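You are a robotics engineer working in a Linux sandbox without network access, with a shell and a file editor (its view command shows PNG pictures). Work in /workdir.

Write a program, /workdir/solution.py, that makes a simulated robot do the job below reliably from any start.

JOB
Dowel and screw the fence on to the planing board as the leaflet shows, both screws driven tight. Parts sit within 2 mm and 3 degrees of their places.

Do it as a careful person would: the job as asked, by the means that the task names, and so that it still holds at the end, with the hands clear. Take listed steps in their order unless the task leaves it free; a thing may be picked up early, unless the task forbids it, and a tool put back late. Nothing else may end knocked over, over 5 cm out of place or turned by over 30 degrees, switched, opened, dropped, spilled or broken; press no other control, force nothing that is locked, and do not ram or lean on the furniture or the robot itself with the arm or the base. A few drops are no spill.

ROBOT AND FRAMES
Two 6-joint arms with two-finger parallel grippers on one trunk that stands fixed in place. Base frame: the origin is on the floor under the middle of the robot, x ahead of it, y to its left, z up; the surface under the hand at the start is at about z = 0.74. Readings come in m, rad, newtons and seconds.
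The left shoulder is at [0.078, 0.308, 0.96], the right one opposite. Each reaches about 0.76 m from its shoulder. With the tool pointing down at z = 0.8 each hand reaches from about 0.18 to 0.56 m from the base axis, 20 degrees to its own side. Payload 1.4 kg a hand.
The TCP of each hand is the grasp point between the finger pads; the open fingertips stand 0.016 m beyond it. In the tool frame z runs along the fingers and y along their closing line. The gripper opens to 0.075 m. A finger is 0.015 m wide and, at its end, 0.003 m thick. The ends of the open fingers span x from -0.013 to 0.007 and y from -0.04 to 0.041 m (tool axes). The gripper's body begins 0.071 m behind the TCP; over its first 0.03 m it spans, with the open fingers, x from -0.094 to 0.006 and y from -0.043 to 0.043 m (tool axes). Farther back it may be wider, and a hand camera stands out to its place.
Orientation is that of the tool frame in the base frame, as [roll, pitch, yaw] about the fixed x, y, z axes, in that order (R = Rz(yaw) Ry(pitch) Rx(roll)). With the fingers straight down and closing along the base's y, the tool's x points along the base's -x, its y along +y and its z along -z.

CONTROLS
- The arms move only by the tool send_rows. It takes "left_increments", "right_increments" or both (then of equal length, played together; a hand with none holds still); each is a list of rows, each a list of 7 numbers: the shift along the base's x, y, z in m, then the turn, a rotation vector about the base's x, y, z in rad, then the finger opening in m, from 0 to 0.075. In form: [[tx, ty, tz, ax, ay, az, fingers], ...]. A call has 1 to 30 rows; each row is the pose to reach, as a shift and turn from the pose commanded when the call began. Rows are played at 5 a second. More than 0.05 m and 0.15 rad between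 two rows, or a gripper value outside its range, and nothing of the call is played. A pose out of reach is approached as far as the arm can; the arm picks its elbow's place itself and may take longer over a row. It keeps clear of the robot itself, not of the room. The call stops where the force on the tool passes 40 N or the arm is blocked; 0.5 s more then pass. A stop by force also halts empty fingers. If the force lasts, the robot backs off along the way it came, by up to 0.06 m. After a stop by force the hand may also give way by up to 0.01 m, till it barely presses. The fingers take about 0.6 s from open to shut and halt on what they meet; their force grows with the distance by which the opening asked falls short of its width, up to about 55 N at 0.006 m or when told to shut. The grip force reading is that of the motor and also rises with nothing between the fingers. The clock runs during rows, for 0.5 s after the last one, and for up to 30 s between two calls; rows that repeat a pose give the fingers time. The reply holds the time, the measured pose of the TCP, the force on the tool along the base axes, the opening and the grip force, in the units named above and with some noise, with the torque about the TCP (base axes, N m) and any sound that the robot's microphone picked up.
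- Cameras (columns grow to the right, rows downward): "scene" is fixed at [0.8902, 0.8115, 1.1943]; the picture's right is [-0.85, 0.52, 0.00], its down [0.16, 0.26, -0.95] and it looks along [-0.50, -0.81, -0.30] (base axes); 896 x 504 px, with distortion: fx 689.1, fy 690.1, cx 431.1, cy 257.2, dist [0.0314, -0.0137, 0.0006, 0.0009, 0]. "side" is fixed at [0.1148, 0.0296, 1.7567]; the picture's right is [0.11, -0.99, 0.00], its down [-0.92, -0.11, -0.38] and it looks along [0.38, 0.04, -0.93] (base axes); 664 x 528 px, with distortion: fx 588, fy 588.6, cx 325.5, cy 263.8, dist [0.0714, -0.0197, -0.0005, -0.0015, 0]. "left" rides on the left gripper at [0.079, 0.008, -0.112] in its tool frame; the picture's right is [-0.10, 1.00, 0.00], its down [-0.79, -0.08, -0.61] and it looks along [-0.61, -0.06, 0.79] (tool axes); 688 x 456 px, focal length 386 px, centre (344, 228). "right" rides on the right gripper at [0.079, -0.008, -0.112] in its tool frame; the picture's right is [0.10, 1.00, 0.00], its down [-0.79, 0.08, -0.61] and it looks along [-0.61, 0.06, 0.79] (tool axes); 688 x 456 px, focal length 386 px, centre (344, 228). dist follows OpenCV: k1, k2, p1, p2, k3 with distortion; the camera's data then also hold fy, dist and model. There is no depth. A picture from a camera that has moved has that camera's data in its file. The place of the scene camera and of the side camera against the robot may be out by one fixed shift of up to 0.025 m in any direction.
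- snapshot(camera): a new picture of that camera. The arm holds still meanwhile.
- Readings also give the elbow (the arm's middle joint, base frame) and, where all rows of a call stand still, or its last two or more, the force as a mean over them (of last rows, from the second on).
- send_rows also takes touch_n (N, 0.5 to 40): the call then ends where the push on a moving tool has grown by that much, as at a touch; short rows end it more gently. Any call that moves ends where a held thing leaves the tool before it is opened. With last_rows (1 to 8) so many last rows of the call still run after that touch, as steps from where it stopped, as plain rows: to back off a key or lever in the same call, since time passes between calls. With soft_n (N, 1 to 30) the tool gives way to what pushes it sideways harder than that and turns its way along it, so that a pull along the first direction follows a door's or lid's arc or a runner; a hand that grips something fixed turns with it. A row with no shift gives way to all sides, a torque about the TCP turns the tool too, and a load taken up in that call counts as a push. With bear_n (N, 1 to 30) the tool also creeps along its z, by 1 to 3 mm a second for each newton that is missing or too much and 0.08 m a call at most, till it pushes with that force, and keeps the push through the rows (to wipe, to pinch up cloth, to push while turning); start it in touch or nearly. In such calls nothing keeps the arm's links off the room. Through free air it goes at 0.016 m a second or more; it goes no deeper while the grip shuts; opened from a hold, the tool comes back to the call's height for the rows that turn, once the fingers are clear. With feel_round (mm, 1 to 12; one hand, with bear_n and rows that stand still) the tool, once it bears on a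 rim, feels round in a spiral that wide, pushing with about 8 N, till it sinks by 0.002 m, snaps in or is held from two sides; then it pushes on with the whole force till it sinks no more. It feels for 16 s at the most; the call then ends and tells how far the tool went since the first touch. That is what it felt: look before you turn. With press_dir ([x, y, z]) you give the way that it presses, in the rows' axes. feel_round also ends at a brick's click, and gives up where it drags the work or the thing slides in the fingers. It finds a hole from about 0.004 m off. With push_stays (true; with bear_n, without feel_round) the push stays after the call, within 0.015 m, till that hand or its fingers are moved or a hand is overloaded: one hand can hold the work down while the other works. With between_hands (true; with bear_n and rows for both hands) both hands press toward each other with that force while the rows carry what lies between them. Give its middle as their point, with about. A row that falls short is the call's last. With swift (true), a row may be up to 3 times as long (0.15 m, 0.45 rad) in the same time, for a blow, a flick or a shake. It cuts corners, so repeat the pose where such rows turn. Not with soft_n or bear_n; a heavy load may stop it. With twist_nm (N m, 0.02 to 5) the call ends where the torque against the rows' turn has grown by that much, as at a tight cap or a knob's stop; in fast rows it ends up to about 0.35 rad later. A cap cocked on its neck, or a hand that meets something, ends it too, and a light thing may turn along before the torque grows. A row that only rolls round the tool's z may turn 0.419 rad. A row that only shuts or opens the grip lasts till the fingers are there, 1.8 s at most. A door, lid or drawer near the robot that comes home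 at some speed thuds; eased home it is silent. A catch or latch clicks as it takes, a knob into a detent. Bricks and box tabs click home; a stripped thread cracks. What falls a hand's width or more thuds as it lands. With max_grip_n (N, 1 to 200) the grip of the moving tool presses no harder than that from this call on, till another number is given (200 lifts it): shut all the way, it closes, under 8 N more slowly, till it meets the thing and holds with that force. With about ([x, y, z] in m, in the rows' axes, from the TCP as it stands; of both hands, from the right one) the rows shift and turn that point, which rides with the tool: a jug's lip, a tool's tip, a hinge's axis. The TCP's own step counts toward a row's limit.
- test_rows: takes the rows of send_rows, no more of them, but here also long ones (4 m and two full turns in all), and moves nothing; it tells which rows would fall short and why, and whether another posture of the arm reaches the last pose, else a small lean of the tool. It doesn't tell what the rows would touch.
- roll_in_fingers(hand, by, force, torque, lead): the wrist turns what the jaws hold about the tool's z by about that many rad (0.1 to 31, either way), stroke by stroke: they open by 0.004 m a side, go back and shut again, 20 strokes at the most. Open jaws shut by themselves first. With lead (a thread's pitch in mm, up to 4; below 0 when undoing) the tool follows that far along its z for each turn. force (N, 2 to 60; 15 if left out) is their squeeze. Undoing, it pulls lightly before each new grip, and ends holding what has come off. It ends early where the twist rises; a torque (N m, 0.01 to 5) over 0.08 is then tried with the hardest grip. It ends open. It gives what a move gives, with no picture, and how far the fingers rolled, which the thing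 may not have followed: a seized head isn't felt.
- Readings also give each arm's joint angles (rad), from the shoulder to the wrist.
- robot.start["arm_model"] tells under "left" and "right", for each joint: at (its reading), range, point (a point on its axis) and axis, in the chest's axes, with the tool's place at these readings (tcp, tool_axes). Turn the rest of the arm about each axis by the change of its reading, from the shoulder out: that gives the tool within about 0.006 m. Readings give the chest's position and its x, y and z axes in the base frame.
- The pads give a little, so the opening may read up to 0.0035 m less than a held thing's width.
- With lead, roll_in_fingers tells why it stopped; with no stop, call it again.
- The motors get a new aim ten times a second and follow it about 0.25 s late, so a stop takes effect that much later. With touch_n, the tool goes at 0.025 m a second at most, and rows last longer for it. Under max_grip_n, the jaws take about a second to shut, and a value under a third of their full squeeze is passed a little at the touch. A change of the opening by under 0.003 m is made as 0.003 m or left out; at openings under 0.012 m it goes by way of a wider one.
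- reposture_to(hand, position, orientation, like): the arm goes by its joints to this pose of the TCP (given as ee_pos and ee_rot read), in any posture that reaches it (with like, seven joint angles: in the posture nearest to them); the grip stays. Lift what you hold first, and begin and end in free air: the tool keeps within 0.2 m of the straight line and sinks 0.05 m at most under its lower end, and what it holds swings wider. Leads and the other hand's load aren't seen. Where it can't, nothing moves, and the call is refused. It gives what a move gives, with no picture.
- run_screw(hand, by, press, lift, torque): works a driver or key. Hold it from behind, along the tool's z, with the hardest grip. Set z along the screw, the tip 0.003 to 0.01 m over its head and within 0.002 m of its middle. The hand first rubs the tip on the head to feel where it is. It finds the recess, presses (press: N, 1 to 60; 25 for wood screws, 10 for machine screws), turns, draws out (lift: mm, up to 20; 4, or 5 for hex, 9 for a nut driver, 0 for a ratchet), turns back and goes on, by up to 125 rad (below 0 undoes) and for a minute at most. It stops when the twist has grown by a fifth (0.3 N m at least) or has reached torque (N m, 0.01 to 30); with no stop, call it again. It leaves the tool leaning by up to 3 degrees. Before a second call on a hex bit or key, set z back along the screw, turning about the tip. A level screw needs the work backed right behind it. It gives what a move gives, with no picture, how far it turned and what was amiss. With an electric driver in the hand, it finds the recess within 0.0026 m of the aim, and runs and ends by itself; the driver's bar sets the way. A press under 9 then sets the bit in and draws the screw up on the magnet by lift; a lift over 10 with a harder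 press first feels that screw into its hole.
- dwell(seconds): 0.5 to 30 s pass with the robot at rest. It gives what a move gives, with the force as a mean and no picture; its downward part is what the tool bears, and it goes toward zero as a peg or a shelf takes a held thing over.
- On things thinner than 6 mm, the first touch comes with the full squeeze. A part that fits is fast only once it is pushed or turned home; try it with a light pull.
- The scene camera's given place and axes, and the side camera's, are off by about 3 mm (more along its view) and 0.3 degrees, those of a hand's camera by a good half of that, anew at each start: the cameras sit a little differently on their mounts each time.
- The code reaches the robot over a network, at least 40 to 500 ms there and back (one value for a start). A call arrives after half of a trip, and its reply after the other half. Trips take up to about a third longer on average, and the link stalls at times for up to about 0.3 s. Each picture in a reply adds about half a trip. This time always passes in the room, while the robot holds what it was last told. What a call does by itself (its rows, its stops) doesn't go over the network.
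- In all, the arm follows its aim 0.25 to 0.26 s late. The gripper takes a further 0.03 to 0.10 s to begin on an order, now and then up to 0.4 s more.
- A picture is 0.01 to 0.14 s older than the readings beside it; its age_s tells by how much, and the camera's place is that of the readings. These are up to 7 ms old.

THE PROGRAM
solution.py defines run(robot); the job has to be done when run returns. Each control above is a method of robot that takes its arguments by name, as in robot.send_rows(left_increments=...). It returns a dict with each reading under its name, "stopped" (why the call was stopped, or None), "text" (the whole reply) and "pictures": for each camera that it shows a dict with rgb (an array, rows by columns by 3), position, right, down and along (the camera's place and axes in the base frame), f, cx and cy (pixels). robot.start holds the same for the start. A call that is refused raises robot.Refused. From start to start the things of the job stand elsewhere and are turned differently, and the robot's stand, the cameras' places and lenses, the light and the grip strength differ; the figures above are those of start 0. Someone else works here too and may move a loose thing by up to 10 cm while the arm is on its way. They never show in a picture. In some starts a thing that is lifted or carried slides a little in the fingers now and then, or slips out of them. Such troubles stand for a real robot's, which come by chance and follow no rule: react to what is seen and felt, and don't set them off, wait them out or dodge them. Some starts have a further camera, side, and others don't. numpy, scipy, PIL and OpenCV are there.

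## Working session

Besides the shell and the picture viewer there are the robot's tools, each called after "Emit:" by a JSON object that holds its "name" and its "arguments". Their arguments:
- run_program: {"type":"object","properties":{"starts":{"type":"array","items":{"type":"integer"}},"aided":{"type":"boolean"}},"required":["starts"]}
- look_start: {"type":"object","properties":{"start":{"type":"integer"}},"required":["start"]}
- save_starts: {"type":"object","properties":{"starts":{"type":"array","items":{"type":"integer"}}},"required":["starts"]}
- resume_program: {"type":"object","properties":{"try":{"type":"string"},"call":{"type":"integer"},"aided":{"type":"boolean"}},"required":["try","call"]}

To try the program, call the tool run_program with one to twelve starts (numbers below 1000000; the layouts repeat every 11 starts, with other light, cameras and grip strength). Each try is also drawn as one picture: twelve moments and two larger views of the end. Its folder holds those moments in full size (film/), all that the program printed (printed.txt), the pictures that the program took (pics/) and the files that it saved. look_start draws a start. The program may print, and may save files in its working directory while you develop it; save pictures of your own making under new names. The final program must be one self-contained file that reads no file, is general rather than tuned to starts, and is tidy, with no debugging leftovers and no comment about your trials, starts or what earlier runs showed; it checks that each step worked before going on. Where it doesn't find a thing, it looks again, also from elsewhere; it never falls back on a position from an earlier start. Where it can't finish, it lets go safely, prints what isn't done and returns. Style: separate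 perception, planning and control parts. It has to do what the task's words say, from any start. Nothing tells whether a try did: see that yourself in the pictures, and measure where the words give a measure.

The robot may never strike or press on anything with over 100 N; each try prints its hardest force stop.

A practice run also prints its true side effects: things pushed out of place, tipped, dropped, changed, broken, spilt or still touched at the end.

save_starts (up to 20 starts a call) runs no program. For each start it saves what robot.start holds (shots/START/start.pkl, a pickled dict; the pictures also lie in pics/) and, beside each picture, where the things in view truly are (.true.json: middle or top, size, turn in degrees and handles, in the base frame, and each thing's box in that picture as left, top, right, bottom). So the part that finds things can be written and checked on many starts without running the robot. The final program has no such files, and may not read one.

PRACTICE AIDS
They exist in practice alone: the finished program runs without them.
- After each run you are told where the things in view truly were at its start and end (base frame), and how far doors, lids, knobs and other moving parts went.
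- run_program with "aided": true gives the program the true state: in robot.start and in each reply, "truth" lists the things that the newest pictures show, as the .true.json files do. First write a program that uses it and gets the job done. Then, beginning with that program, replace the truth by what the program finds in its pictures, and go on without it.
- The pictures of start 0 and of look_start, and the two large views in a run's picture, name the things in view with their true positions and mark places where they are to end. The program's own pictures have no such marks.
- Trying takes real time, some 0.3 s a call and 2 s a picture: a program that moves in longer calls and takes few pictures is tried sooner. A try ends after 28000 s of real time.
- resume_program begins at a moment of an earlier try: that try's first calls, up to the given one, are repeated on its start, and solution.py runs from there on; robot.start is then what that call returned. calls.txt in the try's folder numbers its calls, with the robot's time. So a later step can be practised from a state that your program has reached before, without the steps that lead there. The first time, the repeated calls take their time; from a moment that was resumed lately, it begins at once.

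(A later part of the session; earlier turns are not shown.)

```bash
cd /workdir; wc -l src/* dev/*.py; ls runs | tail -20
```

```text
   144 src/00_head.py
   218 src/10_arm.py
   350 src/20_view.py
   262 src/22_things.py
   160 src/24_scene.py
   242 src/30_plan.py
   187 src/40_hand.py
   152 src/45_crew.py
   221 src/50_job.py
     6 dev/build.py
    23 dev/e1.py
     8 dev/e10.py
     6 dev/e11.py
    20 dev/e2.py
    15 dev/e3.py
    15 dev/e4.py
    18 dev/e5.py
    10 dev/e6.py
    23 dev/e7.py
     8 dev/e8.py
    11 dev/e9.py
     6 dev/ed.py
    13 dev/fr.py
    64 dev/harness.py
    55 dev/kin.py
    17 dev/log.py
    15 dev/mont.py
    42 dev/off.py
  1936 dev/sol.py
    98 dev/vis0.py
    37 dev/xp.py
  4382 total
018_start3
018_start4
018_start5
018_start6
018_start7
018_start8
018_start9
019_start0
020_start0
021_start0
022_start0
023_start0
024_start0
025_start0
026_start0
027_start0
028_start0
029_start0
030_start0
031_start0
```

```bash
cd /workdir; cat src/00_head.py src/10_arm.py src/40_hand.py
```

```text
"""Dowel and screw the fence on to the planing board.

The file has five parts: geometry, the arm's model, perception, planning and
control. The steps of the job follow at the end.
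"""
import functools
import itertools

import cv2
import numpy as np
from scipy import ndimage
from scipy.optimize import least_squares
from scipy.spatial.transform import Rotation

DEG = np.pi / 180
UP = np.array([0.0, 0.0, 1.0])
TABLE = 0.74
HOVER = 0.035


class Trouble(Exception):
    """A step did not work out."""


# =============================================================================
# Geometry
# =============================================================================

def rot_x(a):
    c, s = np.cos(a), np.sin(a)
    return np.array([[1, 0, 0], [0, c, -s], [0, s, c]])


def rot_y(a):
    c, s = np.cos(a), np.sin(a)
    return np.array([[c, 0, s], [0, 1, 0], [-s, 0, c]])


def rot_z(a):
    c, s = np.cos(a), np.sin(a)
    return np.array([[c, -s, 0], [s, c, 0], [0, 0, 1]])


def rot_exp(vector):
    return cv2.Rodrigues(np.array(vector, float))[0]


def rot_log(matrix):
    return Rotation.from_matrix(matrix).as_rotvec()


def pose(rotation=np.eye(3), place=(0, 0, 0)):
    out = np.eye(4)
    out[:3, :3] = rotation
    out[:3, 3] = place
    return out


def flat_pose(x, y, yaw, z=TABLE):
    return pose(rot_z(yaw), (x, y, z))


def inverse(frame):
    return pose(frame[:3, :3].T, -frame[:3, :3].T @ frame[:3, 3])


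def apply(frame, points):
    return np.asarray(points, float) @ frame[:3, :3].T + frame[:3, 3]


def twist_exp(twist):
    return pose(rot_exp(twist[3:]), twist[:3])


def twist_log(frame):
    return np.r_[frame[:3, 3], rot_log(frame[:3, :3])]


def shifted(frame, shift):
    return pose(frame[:3, :3], frame[:3, 3] + shift)


def raised(frame, height):
    return shifted(frame, UP * height)


def difference(a, b):
    """The shift and the turn, in the base's axes, that take pose b to pose a."""
    return np.r_[a[:3, 3] - b[:3, 3], rot_log(a[:3, :3] @ b[:3, :3].T)]


def moved(frame, change):
    return pose(rot_exp(change[3:]) @ frame[:3, :3], frame[:3, 3] + change[:3])


def blend(a, b, share):
    turn = rot_exp(share * rot_log(b[:3, :3] @ a[:3, :3].T))
    return pose(turn @ a[:3, :3], a[:3, 3] + share * (b[:3, 3] - a[:3, 3]))


def gap(a, b):
    """Distance and angle between two poses."""
    return norm(a[:3, 3] - b[:3, 3]), norm(rot_log(a[:3, :3] @ b[:3, :3].T))


def yaw_of(frame):
    return np.arctan2(frame[1, 0], frame[0, 0])


def wrap(angle, period=2 * np.pi):
    return (angle + period / 2) % period - period / 2


def norm(vector):
    return float(np.linalg.norm(vector))


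def unit(vectors):
    vectors = np.asarray(vectors, float)
    return vectors / (np.linalg.norm(vectors, axis=-1, keepdims=True) + 1e-12)


def turn_between(a, b):
    """The least rotation that takes direction a to direction b."""
    axis = np.cross(a, b)
    return rot_exp(unit(axis) * np.arctan2(norm(axis), np.dot(a, b)))


def adjoint(frame):
    """Takes a twist about the frame's origin and axes into the parent frame."""
    rotation = frame[:3, :3]
    lever = np.cross(frame[:3, 3], rotation.T).T
    return np.block([[rotation, lever], [np.zeros((3, 3)), rotation]])


def spread(shift, turn):
    """Covariance of a twist, from standard deviations in m and rad."""
    return np.diag(np.r_[np.ones(3) * shift, np.ones(3) * turn] ** 2)


def aim(yaw, tilt=0.0, side=0.0):
    """Tool orientation: fingers down, swung forward along yaw by tilt and to its left by side."""
    return rot_z(yaw) @ rot_x(side) @ rot_y(-tilt) @ np.diag([-1.0, 1.0, -1.0])


# =============================================================================
# The arm's model: kinematics, and what separates the true pose from the reading
# =============================================================================

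# The hand in the tool frame. A finger is given slice by slice: z, thickness, far x. Its near side is flat.
FINGER = np.array([[0.0175, 0.0014, 0.003], [0.0160, 0.0028, -0.002], [-0.009, 0.006, -0.026],
                   [-0.034, 0.017, -0.052], [-0.052, 0.024, -0.072], [-0.070, 0.025, -0.094]])
FINGER_NEAR = 0.0065
FINGERTIP = np.array([FINGER_NEAR, 0.0, 0.016])
FINGER_END = np.array([0.004, 0.0, 0.0175])
PALM = -0.060
CAMERA = np.array([0.079, 0.0, -0.112])


class Kinematics:
    """Closed-form kinematics. Joints: base, shoulder, elbow, wrist pitch, wrist yaw, roll."""

    TOOL = np.array([[0.0, 0, 1], [0, 1, 0], [-1, 0, 0]])
    MASSES = (1.5, 1.0, 0.5, 1.0)

    def __init__(self, model, chest):
        used = [0, 1, 3, 4, 5, 6]
        rest = np.array([0, 0, np.pi / 2, 0, np.pi / 2, 0])
        at, limits, points, axes = (np.array(model[k], float)[used] for k in ("at", "range", "point", "axis"))
        chain, joints = pose(place=chest), []
        for turn, point, axis in zip(rest - at, points, unit(axes)):
            joints.append(apply(chain, point))
            rotation = rot_exp(axis * turn)
            chain = chain @ pose(rotation, point - rotation @ point)
        tcp = apply(chain, model["tcp"])
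        self.base = np.r_[joints[0][:2], joints[1][2]]
        self.shoulder = joints[1][0] - joints[0][0]
        self.upper = joints[2][2] - joints[1][2]
        self.fore = (joints[3] - joints[2])[[0, 2]]
        self.straight = np.arctan2(self.fore[1], self.fore[0]) + 0.03
        self.wrist = joints[4][0] - joints[3][0]
        self.hand = np.array([joints[3][2] - tcp[2], 0, tcp[0] - joints[4][0]])
        sense = np.sign(axes[0][2])
        limits[4] = np.pi / 2 - limits[4]
        limits = np.sort(limits * np.array([sense, 1, 1, 1, sense, sense])[:, None])
        self.low, self.high = limits.T

    def chain(self, q):
        """The tool's pose, and a point and an axis for each joint."""
        turn = rot_z(q[0])
        slope = q[1] + q[2] - np.pi / 2
        pitched = turn @ rot_y(slope + q[3])
        shoulder = self.base + turn[:, 0] * self.shoulder
        elbow = shoulder + turn @ rot_y(q[1])[:, 2] * self.upper
        wrist = elbow + turn @ rot_y(slope) @ [self.fore[0], 0, self.fore[1]]
        centre = wrist + pitched[:, 0] * self.wrist
        rotation = pitched @ rot_z(q[4]) @ rot_x(q[5]) @ self.TOOL
        points = np.array([self.base, shoulder, elbow, wrist, centre, centre])
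        axes = np.array([UP, turn[:, 1], turn[:, 1], turn[:, 1], pitched[:, 2], rotation[:, 2]])
        return pose(rotation, centre + rotation @ self.hand), points, axes

    def forward(self, q):
        return self.chain(q)[0]

    def solve(self, tool):
        """Joint angles for a pose, and the length that the arm could still stretch."""
        centre = tool[:3, 3] - tool[:3, :3] @ self.hand - self.base
        azimuth = np.arctan2(centre[1], centre[0])
        m = rot_z(-azimuth) @ tool[:3, :3] @ self.TOOL.T
        pitch = np.arctan2(-m[2, 0], m[0, 0])
        x = np.hypot(centre[0], centre[1]) - self.shoulder - self.wrist * np.cos(pitch)
        z = centre[2] + self.wrist * np.sin(pitch)
        a, b, span = self.upper, np.hypot(*self.fore), np.hypot(x, z)
        bend = np.arccos(min(1, max(-1, (span ** 2 - a * a - b * b) / (2 * a * b))))
        shoulder = np.pi / 2 - np.arctan2(z, x) - np.arctan2(b * np.sin(bend), a + b * np.cos(bend))
        elbow = bend + np.arctan2(self.fore[1], self.fore[0])
        q = np.array([azimuth, shoulder, elbow, pitch - shoulder - elbow + np.pi / 2,
                      np.arcsin(min(1, max(-1, m[1, 0]))), np.arctan2(-m[1, 2], m[1, 1])])
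        return q, a + b - span

    def joints(self, tool):
        return self.solve(tool)[0]

    def margin(self, q):
        """How far the joints are from their stops."""
        return min(np.min(q - self.low), np.min(self.high - q))

    def weight_torques(self, q):
        """What the arm's own weight does to each joint."""
        _, points, axes = self.chain(q)
        centres = [(points[1] + points[2]) / 2, (points[2] + points[3]) / 2, points[4], points[4] + 0.055 * axes[5]]
        carried = np.array(self.MASSES) * (np.array([1, 2, 3, 5]) >= np.arange(6)[:, None])
        lever = carried @ np.array(centres) - carried.sum(1)[:, None] * points
        return 9.81 * (axes[:, 1] * lever[:, 0] - axes[:, 0] * lever[:, 1])

    def load_torques(self, q, loads):
        """What loads do to each joint. A load is a force in the base's axes and its point in the tool frame."""
        tool, points, axes = self.chain(q)
        return sum((np.sum(np.cross(apply(tool, point) - points, force) * axes, 1) for force, point in loads), np.zeros(6))


class Posture:
    """An arm's state: the joints' readings, where each stands in its play, and the loads on the tool."""

    def __init__(self, side, joints, slack, loads=()):
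        self.side, self.joints, self.slack, self.loads = side, joints, slack, loads


class Calibration:
    """Estimates what separates each tool's true pose from its reading, from sightings of the bed and the fingertips.

    An arm's terms are its base's shift and turn, its wrist's offsets and sag, and its camera's shift and turn.
    """

    BASE, WRIST, SAG, MOUNT = slice(0, 6), slice(6, 9), slice(9, 11), slice(11, 17)
    MEAN = np.r_[np.zeros(9), 0.5 * DEG, 0.33 * DEG, np.zeros(6)]
    SPREAD = np.r_[[0.0045] * 3, [0.5 * DEG] * 3, [1.5 * DEG] * 3, [0.15 * DEG] * 2, [0.0015] * 3, [0.15 * DEG] * 3]
    ARM_SAG = np.array([0.025, 0.13]) * DEG
    PLAY = 0.15 * DEG
    NOISE = spread(0.0006, 0.08 * DEG)

    def __init__(self, kinematics):
        self.kinematics = kinematics
        self.terms = {side: self.MEAN.copy() for side in kinematics}
        self.marks = []
        self.sightings = []
        self.fingertips = {}
        self.misfit = 0.0

    def _torques(self, posture):
        arm = self.kinematics[posture.side]
        return arm.weight_torques(posture.joints) + arm.load_torques(posture.joints, posture.loads)

    def _bend(self, slack, torques, terms):
        """True angles less readings. A joint under torque lies at that end of its play."""
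        leaning = np.clip(torques / 0.12, -1, 1)
        play = leaning * self.PLAY + (1 - np.abs(leaning)) * slack
        return play + np.r_[0, self.ARM_SAG, terms[self.SAG], 0] * torques + np.r_[0, 0, 0, terms[self.WRIST]]

    def _base(self, side, terms):
        point = self.kinematics[side].base
        return pose(place=point) @ twist_exp(terms[self.BASE]) @ pose(place=-point)

    def _true(self, posture, torques, terms):
        bent = posture.joints + self._bend(posture.slack, torques, terms)
        return self._base(posture.side, terms) @ self.kinematics[posture.side].forward(bent)

    def true(self, posture):
        """Where the tool truly is."""
        return self._true(posture, self._torques(posture), self.terms[posture.side])

    def base(self, side):
        return self._base(side, self.terms[side])

    def nominal(self, side, true):
        """A true pose as seen from the arm's own base."""
        return inverse(self.base(side)) @ true

    def joints(self, side, true, slack=np.zeros(6), loads=()):
        """The readings at which the tool truly has this pose."""
        terms = self.terms[side]
        bent = self.kinematics[side].joints(self.nominal(side, true))
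        return bent - self._bend(slack, self._torques(Posture(side, bent, slack, loads)), terms)

    def room(self, side, true):
        """How far inside the workspace a true pose lies, in m; 0.1 rad to a joint's stop counts as 0.01."""
        arm = self.kinematics[side]
        q, stretch = arm.solve(self.nominal(side, true))
        q[3:] -= self.terms[side][self.WRIST]
        return min(stretch, 0.1 * arm.margin(q))

    def mount(self, side, given):
        return given @ twist_exp(self.terms[side][self.MOUNT])

    def count(self, side):
        return sum(sighting[0].side == side for sighting in self.sightings)

    def add_fingertips(self, view, pixel):
        self.fingertips[view.side] = (view.given_mount, (pixel - view.centre) / view.focal)
        self._take(self._solve(self.sightings, self.marks))

    def add_bed(self, view, fit):
        """Takes in a fit of the bed and gives the bed's pose. Where the fit can't be reconciled, the bed was moved."""
        covariance = np.linalg.inv(fit.information + np.linalg.inv(spread(0.1, 0.5))) + self.NOISE
        sighting = (view.posture, self._torques(view.posture), view.given_mount, inverse(view.mount) @ fit.in_tool,
                    np.linalg.inv(np.linalg.cholesky(covariance)))
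        elsewhere = self.marks + [np.r_[fit.world[:2, 3], yaw_of(fit.world)]]
        options = []
        for marks, penalty in ((self.marks, 0), (elsewhere, 35)):
            if marks and not (options and options[0][0] < self.misfit + 35):
                sightings = self.sightings + [(*sighting, len(marks) - 1)]
                found = self._solve(sightings, marks)
                options.append((2 * found.cost + penalty, sightings, found))
        _, self.sightings, found = min(options, key=lambda option: option[0])
        self._take(found)
        return flat_pose(*self.marks[-1])

    def _unpack(self, x):
        count = 2 * len(self.MEAN)
        return dict(zip(self.kinematics, x[:count].reshape(2, -1))), x[count:].reshape(-1, 3)

    def _take(self, found):
        self.terms, marks = self._unpack(found.x)
        self.marks, self.misfit = list(marks), 2 * found.cost

    def _solve(self, sightings, guesses):
        def residuals(x):
            terms, marks = self._unpack(x)
            out = [(values - self.MEAN) / self.SPREAD for values in terms.values()]
            out.append((marks.ravel() - np.ravel(guesses)) / 0.5)
            for side, (given, ray) in self.fingertips.items():
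                tip = apply(inverse(given @ twist_exp(terms[side][self.MOUNT])), FINGERTIP)
                out.append((tip[:2] / tip[2] - ray) / (0.002, 0.004))
            for posture, torques, given, seen, weight, mark in sightings:
                own = terms[posture.side]
                bed = given @ twist_exp(own[self.MOUNT]) @ seen
                error = weight @ twist_log(bed @ inverse(flat_pose(*marks[mark])) @ self._true(posture, torques, own))
                out.append(error / (1 + error @ error / 50) ** 0.25)
            return np.concatenate(out)

        start = np.r_[np.ravel(list(self.terms.values())), np.ravel(guesses)]
        return least_squares(residuals, start, x_scale=0.01, method="lm", ftol=1e-3, xtol=1e-5)


# =============================================================================
# Control: one arm
# =============================================================================

class Link:
    """The robot's calls, with the latest readings kept."""

    def __init__(self, robot):
        self.robot = robot
        self.readings = dict(robot.start)

    def call(self, name, **arguments):
        try:
            reply = getattr(self.robot, name)(**arguments)
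        except self.robot.Refused as refusal:
            raise Trouble(f"the robot refused a call: {refusal}") from refusal
        self.readings.update(reply)
        return reply


class Hand:
    """Moves one tool. Goals are true poses in the base frame; the calibration turns them into readings."""

    STIFFNESS = np.array([80.0, 80.0, 80.0, 10.0, 10.0, 10.0])
    FRICTION = np.array([0.15, 0.36, 0.3, 0.3, 0.22, 0.25]) * DEG
    TRIM = np.array([0.02, 0.03, 0.03, 0.05, 0.05, 0.05])

    def __init__(self, link, side, kinematics, calibration):
        self.link, self.side, self.arm, self.calibration = link, side, kinematics, calibration
        self.command = self.read
        self.joints = self.arm.joints(self.read)
        self.asked = min(self.opening, 0.075)
        self.slack, self.trim = np.zeros(6), np.zeros(6)
        self.weight, self.push = [], []
        self.held, self.cargo = None, np.zeros((0, 3))
        self.heard = ""

    def _reading(self, name):
        return self.link.readings[f"{self.side}_{name}"]

    @property
    def read(self):
        return pose(Rotation.from_euler("xyz", self._reading("ee_rot")).as_matrix(), self._reading("ee_pos"))

    @property
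    def opening(self):
        return self._reading("grip_width")

    @property
    def posture(self):
        return Posture(self.side, self.joints, self.slack, self.weight + self.push)

    @property
    def tool(self):
        return self.calibration.true(self.posture)

    def look(self):
        picture = self.link.call("snapshot", camera=self.side)["pictures"][self.side]
        self._track([])
        return View(picture, self.read, self.posture, self.opening, self.calibration)

    def _track(self, passed):
        """Follows each joint through its play: the link trails the motor."""
        for joints in [self.arm.joints(tool) for tool in passed + [self.read]]:
            self.slack = np.clip(self.slack - (joints - self.joints), -Calibration.PLAY, Calibration.PLAY)
            self.joints = joints

    def play(self, commands, opening=None):
        """Sends commanded poses as rows. If they are cut short, the command is taken from the readings."""
        if opening is not None:
            self.asked = opening
        while commands:
            rows = [[*difference(command, self.command), self.asked] for command in commands[:30]]
            count = next((k for k, row in enumerate(rows) if norm(row[3:6]) > 2.4), len(rows))
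            reply = self.link.call("send_rows", **{f"{self.side}_increments": np.array(rows[:count]).tolist()})
            self.heard = reply["text"]
            if reply["stopped"] or "out of reach" in reply["text"]:
                self._track([])
                self.command, self.push, self.trim = self.read, [], np.zeros(6)
                raise Trouble(f"the {self.side} arm's move was cut short ({reply['stopped'] or 'out of reach'})")
            self._track([] if self.push else commands[:count][:-3])
            self.command, commands = commands[count - 1], commands[count:]

    def _command_for(self, goal, sense=np.zeros(6)):
        """The command that holds the tool at the goal. The joints are springs; those that turn in some sense trail by their friction."""
        loads = self.weight + self.push
        slack = self.slack - sense * Calibration.PLAY - np.abs(sense) * self.slack
        q = self.calibration.joints(self.side, goal, slack, loads)
        q = q + self.trim + sense * self.FRICTION - self.arm.load_torques(q, loads) / self.STIFFNESS
        q[2] = max(q[2], self.arm.straight)
        return self.arm.forward(np.clip(q, self.arm.low + 0.01, self.arm.high - 0.01))

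    @staticmethod
    def _paced(path, step, turn):
        """Rows along a dense path, easing in and out."""
        cost = np.r_[0, np.cumsum([max(d / step, a / turn) + 1e-9 for d, a in map(gap, path, path[1:])])]
        count = int(np.ceil(cost[-1] + min(2.0, cost[-1])))
        speed = np.minimum(1, np.minimum(np.arange(count) + 0.7, np.arange(count)[::-1] + 0.3) / 2)
        marks = np.interp(np.cumsum(speed) / speed.sum() * cost[-1], cost, np.arange(len(path)))
        pieces = np.minimum(marks.astype(int), len(path) - 2)
        return [blend(path[k], path[k + 1], mark - k) for k, mark in zip(pieces, marks)]

    def follow(self, goals, opening=None, step=0.035, turn=0.125):
        """Runs through a dense path of true poses."""
        self.trim = np.zeros(6)
        self.play(self._paced([self.command] + [self._command_for(goal) for goal in goals], step, turn), opening)

    def _lacking(self, goal):
        return self.calibration.joints(self.side, goal, self.slack, self.weight) - self.joints

    def line(self, goal, opening=None, step=0.015):
        """Straight to the goal, through free air."""
        sense = np.clip(self._lacking(goal) / (0.08 * DEG), -1, 1)
        path = [self.command, self._command_for(self.tool, sense), self._command_for(goal, sense)]
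        self.play(self._paced(path, step, 0.08), opening)

    def miss(self, goal, points):
        """How far points of the tool are from where the goal has them; height counts less."""
        return np.linalg.norm((apply(goal, points) - apply(self.tool, points)) * (1, 1, 0.4), axis=-1).max()

    def settle(self, goal, within, points=((0, 0, 0),), tries=8):
        """Goes to the goal and corrects until the readings put these points of the tool there."""
        for _ in range(tries):
            if self.miss(goal, points) < within and gap(self.tool, goal)[1] < 0.4 * DEG + 4 * within:
                return
            self.line(goal)
            self.trim = np.clip(self.trim + 0.35 * self._lacking(goal), -self.TRIM, self.TRIM)

    def height(self, goal, point):
        """How high a point of the tool is over where the goal has it."""
        return apply(self.tool, point)[2] - apply(goal, point)[2]

    def press(self, goal, point, forces, hold=0):
        """Pushes a point of the tool, which is in touch, down with rising force, keeping it over the goal. Gives its height."""
        for force in forces:
            height = self.height(goal, point)
            self.push = [(UP * force, point)]
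            rows = self._paced([self.command, self._command_for(raised(goal, height - 0.001))], 0.015, 0.08)
            self.play(rows + rows[-1:] * hold)
        return self.height(goal, point)

    def touch(self, goal, point, above, within, force):
        """Comes down on a point of the tool from that far above the goal and bears on it lightly. Gives its height."""
        self.settle(raised(goal, above + 0.006), 0.004, [point])
        self.settle(raised(goal, above), within, [point])
        self.line(raised(goal, -0.003), step=0.005)
        return self.press(goal, point, [force])

    def shove(self, goal, point, force):
        """A short, firm push toward the goal and back to a light one, so that the tip has no time to wander. Gives its height."""
        light = self.push = [(UP * 3, point)]
        back = self._command_for(goal)
        self.push = [(UP * force, point)]
        firm = self._command_for(goal)
        count = int(np.ceil(gap(self.command, firm)[0] / 0.045))
        rows = [blend(firm, self.command, k / count) for k in range(count)][::-1] + [firm]
        self.push = light
        try:
            self.play(rows + self._paced([firm, back], 0.045, 0.14))
        except Trouble:
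            note("shove cut", extra({"text": self.heard}))
            self.line(goal)
        return self.press(goal, point, [3])

    def rock(self, goal, point, angle):
        """Circles the tool's lean about a point, keeping the push, to work a tight part in. Gives the height as press does."""
        centre, height = apply(goal, point), self.height(goal, point)
        leans = [rot_exp(angle * np.array([np.cos(a), np.sin(a), 0])) for a in np.arange(7) * np.pi / 3] + [np.eye(3)] * 2
        self.play([self._command_for(pose(lean, centre + UP * height - lean @ centre) @ goal) for lean in leans])
        return self.height(goal, point)

    def ease(self):
        """Takes the push off, staying where the tool is."""
        if self.push:
            tool, self.push = self.tool, []
            self.play(self._paced([self.command, self._command_for(tool)], 0.02, 0.08))

    def lift(self, height, opening=None, step=0.015):
        """Straight up from where the tool is."""
        self.ease()
        self.line(raised(self.tool, height), opening, step)

    def grip(self, opening):
        self.play([self.command] * 4, opening)
        return self.opening
```

```bash
cd /workdir; cat src/45_crew.py src/50_job.py
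```

```text
# =============================================================================
# Control: both arms at the bench
# =============================================================================

def patch(near, far, right, left, height=TABLE):
    """Points spread over a rectangle."""
    return np.array(list(itertools.product(np.linspace(near, far, 4), np.linspace(right, left, 4), [height])))


class Crew:
    """Moves that keep clear of things; looking for things, taking them and putting them down."""

    BENCH = {"right": ((0.33, 0.62, -0.32, 0.10), (0.58, 0.80, -0.25, 0.12)),
             "left": ((0.33, 0.60, -0.05, 0.30), (0.55, 0.82, -0.10, 0.30))}

    def __init__(self, robot):
        self.link = Link(robot)
        arms = {side: Kinematics(robot.start["arm_model"][side], robot.start["chest position"]) for side in ("left", "right")}
        self.calibration = Calibration(arms)
        self.left, self.right = (Hand(self.link, side, arms[side], self.calibration) for side in arms)
        self.scene = Scene(self.calibration)
        self.eyes = {}

    def other(self, hand):
        return self.right if hand is self.left else self.left

    def space(self, hand, without=None):
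        return Space(hand, self.scene.heights(without), self.other(hand))

    def spaces(self, without=None):
        """The room that each hand has while the other is parked."""
        heights = self.scene.heights(without)
        return [Space(hand, heights) for hand in (self.right, self.left)]

    def move(self, hand, goal, opening=None, without=None):
        path = self.space(hand, without).route(goal, hand.asked if opening is None else opening)
        if path is None:
            raise Trouble(f"the {hand.side} arm has no clear way")
        hand.follow(path, opening)

    def park(self, hand):
        x, y, _ = hand.arm.base
        goal = pose(aim(0, 8 * DEG), (x + 0.24, y + 0.08 * np.sign(y), TABLE + 0.25))
        if gap(hand.tool, goal)[0] > 0.04:
            self.move(hand, goal)

    def look_at(self, hand, points, distance, turn=0.0, tilt=0.0):
        """A view of the points, with about that turn from the arm's own direction; None if the arm can't get one."""
        self.park(self.other(hand))
        space = self.space(hand)
        goal = space.viewpoint(self.eyes[hand.side], points, distance, space.bearing(np.mean(points, 0)) + turn, tilt)
        path = None if goal is None else space.route(goal, 0)
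        if path is None:
            return None
        hand.follow(path, 0)
        return hand.look()

    def first_survey(self):
        """Finds the bed, calibrates both arms on it, and takes stock of the bench."""
        scene, views = self.scene, []

        def look(hand, points, distance, turn=0, tilt=0):
            view = self.look_at(hand, points, distance, turn * DEG, tilt * DEG)
            if view:
                scene.calibrate(view)
                views.append(view)

        for hand in (self.left, self.right):
            hand.grip(0)
            self.eyes[hand.side] = hand.look()
        near, far = (patch(*area) for area in self.BENCH["right"])
        for hand, turn in ((self.right, 0), (self.right, 40), (self.right, -40), (self.left, 0)):
            if scene[BED] is None:
                look(hand, near, 0.4, turn, -10)
        if scene[BED] is None:
            raise Trouble("the bed is not to be seen")
        look(self.right, patch(0.48, 0.68, -0.48, -0.2, TABLE + 0.07), 0.33, 20, 10)
        scene.take_stock(views, [BLOCK])
        look(self.right, far, 0.4, 0, 15)
        for turn, tilt in ((90, -30), (0, 30), (-90, -25)):
            look(self.right, scene.bed_points(), 0.25, turn, tilt)
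        for turn, tilt in ((10, -5), (-20, 35)):
            look(self.left, scene.bed_points(), 0.32, turn, tilt)
        near, far = (patch(*area) for area in self.BENCH["left"])
        for points, distance, turn, tilt in ((near, 0.33, -60, -20), (near, 0.33, 30, -15), (far, 0.4, 0, 15), (far, 0.4, -50, 5)):
            look(self.left, points, distance, turn, tilt)
        for side in self.eyes:
            own = [view for view in views if view.side == side]
            pixel = find_fingertips(own) if len(own) > 2 else None
            if pixel is not None:
                self.calibration.add_fingertips(own[0], pixel)
        scene.frames[BED.name] = flat_pose(*self.calibration.marks[-1])
        scene.take_stock(views, [FENCE, STAND, BLOCK])

    def survey(self, boxes, turn=0.0):
        """Looks the bench over again."""
        views = []
        for hand in (self.left, self.right):
            views += [self.look_at(hand, patch(*area), 0.36, turn, 0) for area in self.BENCH[hand.side][::-1]]
        self.scene.take_stock([view for view in views if view], [BED, *boxes])

    def sight(self, hand, box, distance=0.28, tilt=-10 * DEG):
        """Looks at a box from above, if need be from several sides; gives the view and the box's fit."""
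        for turn, farther in ((0, 1), (50 * DEG, 1.3), (-50 * DEG, 1.3)):
            view = self.look_at(hand, corners(self.scene[box], box.size), distance * farther, turn, tilt)
            fit = view and (box.spot(view, self.scene[box]) or box.search([view]))
            if fit:
                self.scene.place(box, fit.world)
                return view, fit
        raise Trouble(f"the {box.name} is not to be seen")

    def hover(self, grip, without):
        """Brings the open hand over a grip and gives its view from there."""
        self.park(self.other(grip.hand))
        self.move(grip.hand, raised(grip.tool, HOVER), grip.opening, without)
        return grip.hand.look()

    def take(self, grip, thing, skin):
        """Comes down from the hover, shuts on a thing and lifts it. Gives the thing's pose in the tool frame."""
        hand, corner = grip.hand, lowest_corner(grip.tool[:3, :3])
        if grip.grounded:
            height = hand.touch(grip.tool, corner, 0.006, 0.0012, 1.5)
        else:
            hand.settle(raised(grip.tool, 0.014), 0.003, [corner])
            hand.settle(grip.tool, 0.001, [corner])
            height = 0.0
        held = centred(inverse(hand.tool) @ raised(thing, height))
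        width = hand.grip(0) if height < 0.006 else 0
        note("take", hand.side, "height", mm(height), "width", mm(width))
        if not grip.holding[0] < width < grip.holding[1]:
            hand.grip(grip.opening)
            hand.lift(HOVER)
            raise Trouble("the grip missed")
        hand.cargo, hand.held = apply(held, skin), held
        hand.lift(HOVER)

    def put(self, hand, place, opening):
        """Sets the held thing down at a place and lets go of it."""
        tool = place @ inverse(hand.held)
        self.move(hand, raised(tool, HOVER))
        height = hand.touch(tool, hand.held[:3, 3], 0.006, 0.003, 1.5)
        note("put", mm(height))
        self.release(hand, opening)

    @staticmethod
    def release(hand, opening):
        hand.cargo, hand.held, hand.weight = np.zeros((0, 3)), None, []
        hand.play([hand.command] * 2, min(opening, hand.opening + 0.006))
        hand.grip(opening)
        hand.lift(HOVER)


# =============================================================================
# The job
# =============================================================================

def pecks(pitch):
    """Offsets at which to try a hole: the middle twice, then two rings."""
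    rings = [(radius * pitch, angle) for radius, count in ((1, 6), (2, 10)) for angle in np.arange(count) * 2 * np.pi / count]
    return [np.zeros(3)] * 2 + [radius * np.array([np.cos(angle), np.sin(angle), 0]) for radius, angle in rings]


class Dowelling:
    """Leaflet step 2. A dowel is laid on the bed, where the right hand has room to take it by one end."""

    def __init__(self, crew):
        self.crew, self.scene, self.hand = crew, crew.scene, crew.right

    def fit(self, hole):
        if hole not in self.scene.filled:
            dowel = self._on_bed() or self._fetch()
            self._take_upright(dowel)
            self._insert(hole)
        self._press_home(hole)

    def _on_bed(self):
        """A dowel that lies on the bed, seen anew."""
        if not any(self.scene.over_bed(dowel[:3, 3]) for dowel in self.scene.dowels):
            return None
        return self._see_on_bed()

    def _see_on_bed(self):
        for tilt in (-20, 0):
            view, bed = self.crew.sight(self.hand, BED, 0.22, tilt * DEG)
            dowel = self.scene.sight_dowel_on_bed(view, bed)
            if dowel is not None:
                return [dowel]
        raise Trouble("the dowel is not on the bed")

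    def _fetch(self):
        crew, scene = self.crew, self.scene
        for dowel in sorted(scene.dowels, key=lambda dowel: dowel[0, 3]):
            spaces = crew.spaces(dowel)
            grip, place = staging(dowel_grips(spaces, dowel), dowel, dowel_places(scene[BED]),
                                  lambda place: any(upright_grips(spaces[0], place)))
            if grip:
                break
        else:
            raise Trouble("no dowel is to be had")
        note("dowel", mm(dowel[:3, 3]), grip.hand.side, "cost", round(grip.cost, 2))
        seen = scene.sight_dowel(crew.hover(grip, dowel), dowel)
        note("seen", mm(seen[:3, 3] - dowel[:3, 3]), dg(wrap(yaw_of(seen) - yaw_of(dowel))))
        grip.follow(dowel, seen)
        crew.take(grip, seen, DOWEL_SKIN)
        scene.forget_dowel(seen)
        crew.put(grip.hand, place, grip.opening)
        scene.dowels.append(place)
        return self._see_on_bed()

    def _take_upright(self, dowel):
        dowel = dowel[0]
        grip = next(upright_grips(self.crew.spaces(dowel)[0], dowel), None)
        if grip is None:
            raise Trouble("the dowel lies badly")
        self.crew.move(self.hand, raised(grip.tool, HOVER), grip.opening, dowel)
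        forward = dowel[:3, 0] @ grip.tool[:3, 2] > 0
        self.crew.take(grip, dowel if forward else dowel @ pose(rot_z(np.pi)), DOWEL_SKIN)
        self.scene.forget_dowel(dowel)

    def _measure(self, goal):
        """The held dowel's pose in the tool frame, seen against the bench."""
        crew, hand = self.crew, self.hand
        space, tip = crew.spaces()[0], apply(goal @ hand.held, (DOWEL_LENGTH / 2, 0, 0))
        tools = (shifted(goal, spot + UP * 0.045 - tip) for spot in self.scene.bare_spots(tip))
        for tool in itertools.islice((tool for tool in tools if space.room(tool) > 0.005 and space.clearance(tool, 0.01) > 0.01), 0, 9, 8):
            crew.move(hand, tool)
            held = held_dowel(hand.look(), hand.held)
            if held is not None:
                return held
        raise Trouble("the dowel sits askew in the fingers")

    def _insert(self, hole):
        crew, scene, hand = self.crew, self.scene, self.hand
        goal = upright_over(crew.spaces()[0], hand.held, apply(scene[BED], DOWEL_HOLES[hole]))
        held = self._measure(goal)
        tip = apply(held, (DOWEL_LENGTH / 2, 0, 0))
        crew.move(hand, raised(goal, 0.025))
        goal = self._aim(goal, held, hole)
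        beside = shifted(goal, scene[BED][:3, 1] * 0.011)
        hand.touch(beside, tip, 0.008, 0.003, 3)
        surface = hand.press(beside, tip, [7])
        note("surface", mm(surface))
        hand.lift(0.01)
        for attempt, offset in enumerate(pecks(0.002)):
            if attempt == 1:
                goal = self._aim(goal, held, hole)
            target = shifted(goal, offset + UP * surface)
            hand.settle(raised(target, 0.003), 0.0008, [tip])
            hand.settle(raised(target, -0.003), 0.001, [tip], tries=2)
            note("off", mm(apply(hand.tool, tip) - apply(target, tip)))
            depths = [-hand.press(target, tip, [force]) for force in (3, 7)]
            if depths[-1] > 0.0012:
                depths.append(-hand.press(target, tip, [11]))
            note("peck", attempt, mm(depths))
            if depths[-1] > 0.0022:
                hand.ease()
                crew.release(hand, 0.026)
                scene.filled.append(hole)
                return
            hand.lift(0.01)
        raise Trouble("the dowel doesn't go into its hole")

    def _aim(self, goal, held, hole):
        """The tool's pose with the dowel's end on the hole, from a view close above it."""
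        self.hand.settle(raised(goal, 0.014), 0.002)
        bed = self.scene.sight_bed(self.hand.look())
        rotation = turn_between(goal[:3, :3] @ held[:3, 0], -bed[:3, 2]) @ goal[:3, :3]
        return pose(rotation, apply(bed, DOWEL_HOLES[hole]) - rotation @ apply(held, (DOWEL_LENGTH / 2, 0, 0)))

    def _press_home(self, hole):
        crew, scene, hand = self.crew, self.scene, self.hand
        top = DOWEL_HOLES[hole] + UP * DOWEL_LENGTH / 2
        goal = fingertips_on(crew.spaces()[0], apply(scene[BED], top), 0.006)
        crew.move(hand, raised(goal, 0.025), 0)
        goal = shifted(goal, apply(scene.sight_bed(hand.look()), top) - apply(goal, FINGER_END))
        height = 0.012
        for force in (18, 30, 35, 35):
            hand.touch(raised(goal, height - 0.002), FINGER_END, 0.005, 0.0008, 2)
            touched = hand.press(goal, FINGER_END, [4])
            height = hand.shove(raised(goal, max(0, touched - 0.005)), FINGER_END, force)
            note("home", mm(touched), mm(height), mm(apply(hand.tool, FINGER_END) - apply(goal, FINGER_END)))
            hand.lift(0.006)
        hand.lift(HOVER)


class Fencing:
    """Leaflet step 3. If the right hand can't take the fence by its middle where it lies, it is laid on the bed first."""

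    def __init__(self, crew):
        self.crew, self.scene, self.hand = crew, crew.scene, crew.right

    def fit(self):
        if self._seating_grip(self.scene[FENCE]) is None:
            self._fetch()
        self._take(self._seating_grip(self.scene[FENCE]))
        self._seat()
        self._press_home()

    def _seating_grip(self, fence):
        return next(seating_grips(self.crew.spaces(FENCE)[0], fence, self.scene[BED] @ FENCE_SEAT), None)

    def _take(self, grip):
        crew, scene = self.crew, self.scene
        if grip is None:
            raise Trouble("the fence can't be taken")
        before = scene[FENCE]
        fit = FENCE.spot(crew.hover(grip, FENCE), before)
        if fit is None:
            raise Trouble("the fence is no longer where it was")
        scene.place(FENCE, fit.world)
        note("fence", grip.hand.side, round(grip.cost, 2), fit.matched, fit.expected, mm(scene[FENCE][:3, 3] - before[:3, 3]))
        grip.follow(before, scene[FENCE])
        crew.take(grip, scene[FENCE], box_skin(FENCE_SIZE))
        scene.frames[FENCE.name] = None

    def _fetch(self):
        crew, scene = self.crew, self.scene
        grip, place = staging(fence_grips(crew.spaces(FENCE), scene[FENCE]), scene[FENCE], fence_places(scene[BED]), self._seating_grip)
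        self._take(grip)
        crew.put(grip.hand, place, grip.opening)
        scene.place(FENCE, place)
        crew.sight(self.hand, FENCE)

    def _sight_seat(self, seat):
        """The held fence's pose in the tool frame and its seat, from one view."""
        view = self.hand.look()
        fit = FENCE.held(view, self.hand.held)
        if fit is None:
            raise Trouble("the fence sits askew in the fingers")
        note("held fence", fit.matched, fit.expected, mm(fit.in_tool[:3, 3] - self.hand.held[:3, 3]), dg(difference(fit.in_tool, self.hand.held)[3:]))
        self.hand.held = fit.in_tool
        covered = grow(view.outline(view.project(corners(fit.world, FENCE_SIZE))), 5)
        return self.scene.sight_bed(view, covered) @ seat

    def _seat(self):
        crew, scene, hand = self.crew, self.scene, self.hand
        space = crew.spaces()[0]
        seat = max((FENCE_SEAT @ pose(rot_z(turn)) for turn in (0, np.pi)), key=lambda seat: space.room(scene[BED] @ seat @ inverse(hand.held)))
        goal = raised(scene[BED] @ seat, DOWEL_LENGTH / 2) @ inverse(hand.held)
        crew.move(hand, raised(goal, 0.025))
        for attempt, offset in enumerate(pecks(0.002)):
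            if attempt < 2:
                hand.settle(raised(goal, 0.012), 0.002)
                goal = raised(self._sight_seat(seat), DOWEL_LENGTH / 2) @ inverse(hand.held)
                middle, holes = hand.held[:3, 3], apply(hand.held, apply(inverse(FENCE_SEAT), DOWEL_HOLES))
            target = shifted(goal, offset)
            hand.settle(raised(target, 0.003), 0.0006, holes)
            heights = []
            for force in (1, 3, 7, 13, 20, 28):
                hand.press(target, middle, [force])
                heights.append((apply(hand.tool, holes) - apply(target, holes))[:, 2])
            note("peck", attempt, *mm(np.transpose(heights)))
            if min(heights[1] - heights[-1]) > 0.002:
                hand.ease()
                place = hand.tool @ hand.held
                crew.release(hand, 0.058)
                scene.place(FENCE, place)
                return
            hand.lift(0.01)
        raise Trouble("the fence doesn't go on to the dowels")

    def _press_home(self):
        crew, scene, hand = self.crew, self.scene, self.hand
        for hole in (0, 1, 0, 1):
            goal = fingertips_on(crew.spaces()[0], apply(scene[BED], DOWEL_HOLES[hole] + UP * FENCE_SIZE[2]), 0.015)
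            crew.move(hand, raised(goal, 0.025), 0)
            hand.settle(raised(goal, 0.015), 0.002, [FINGER_END])
            heights = [hand.press(goal, FINGER_END, [force]) for force in (3, 12, 22, 30, 34)]
            note("home", mm(heights), hand._reading("ft_force"))
            hand.lift(0.02)
            tr(crew.link, ["fence", "bed"])
```

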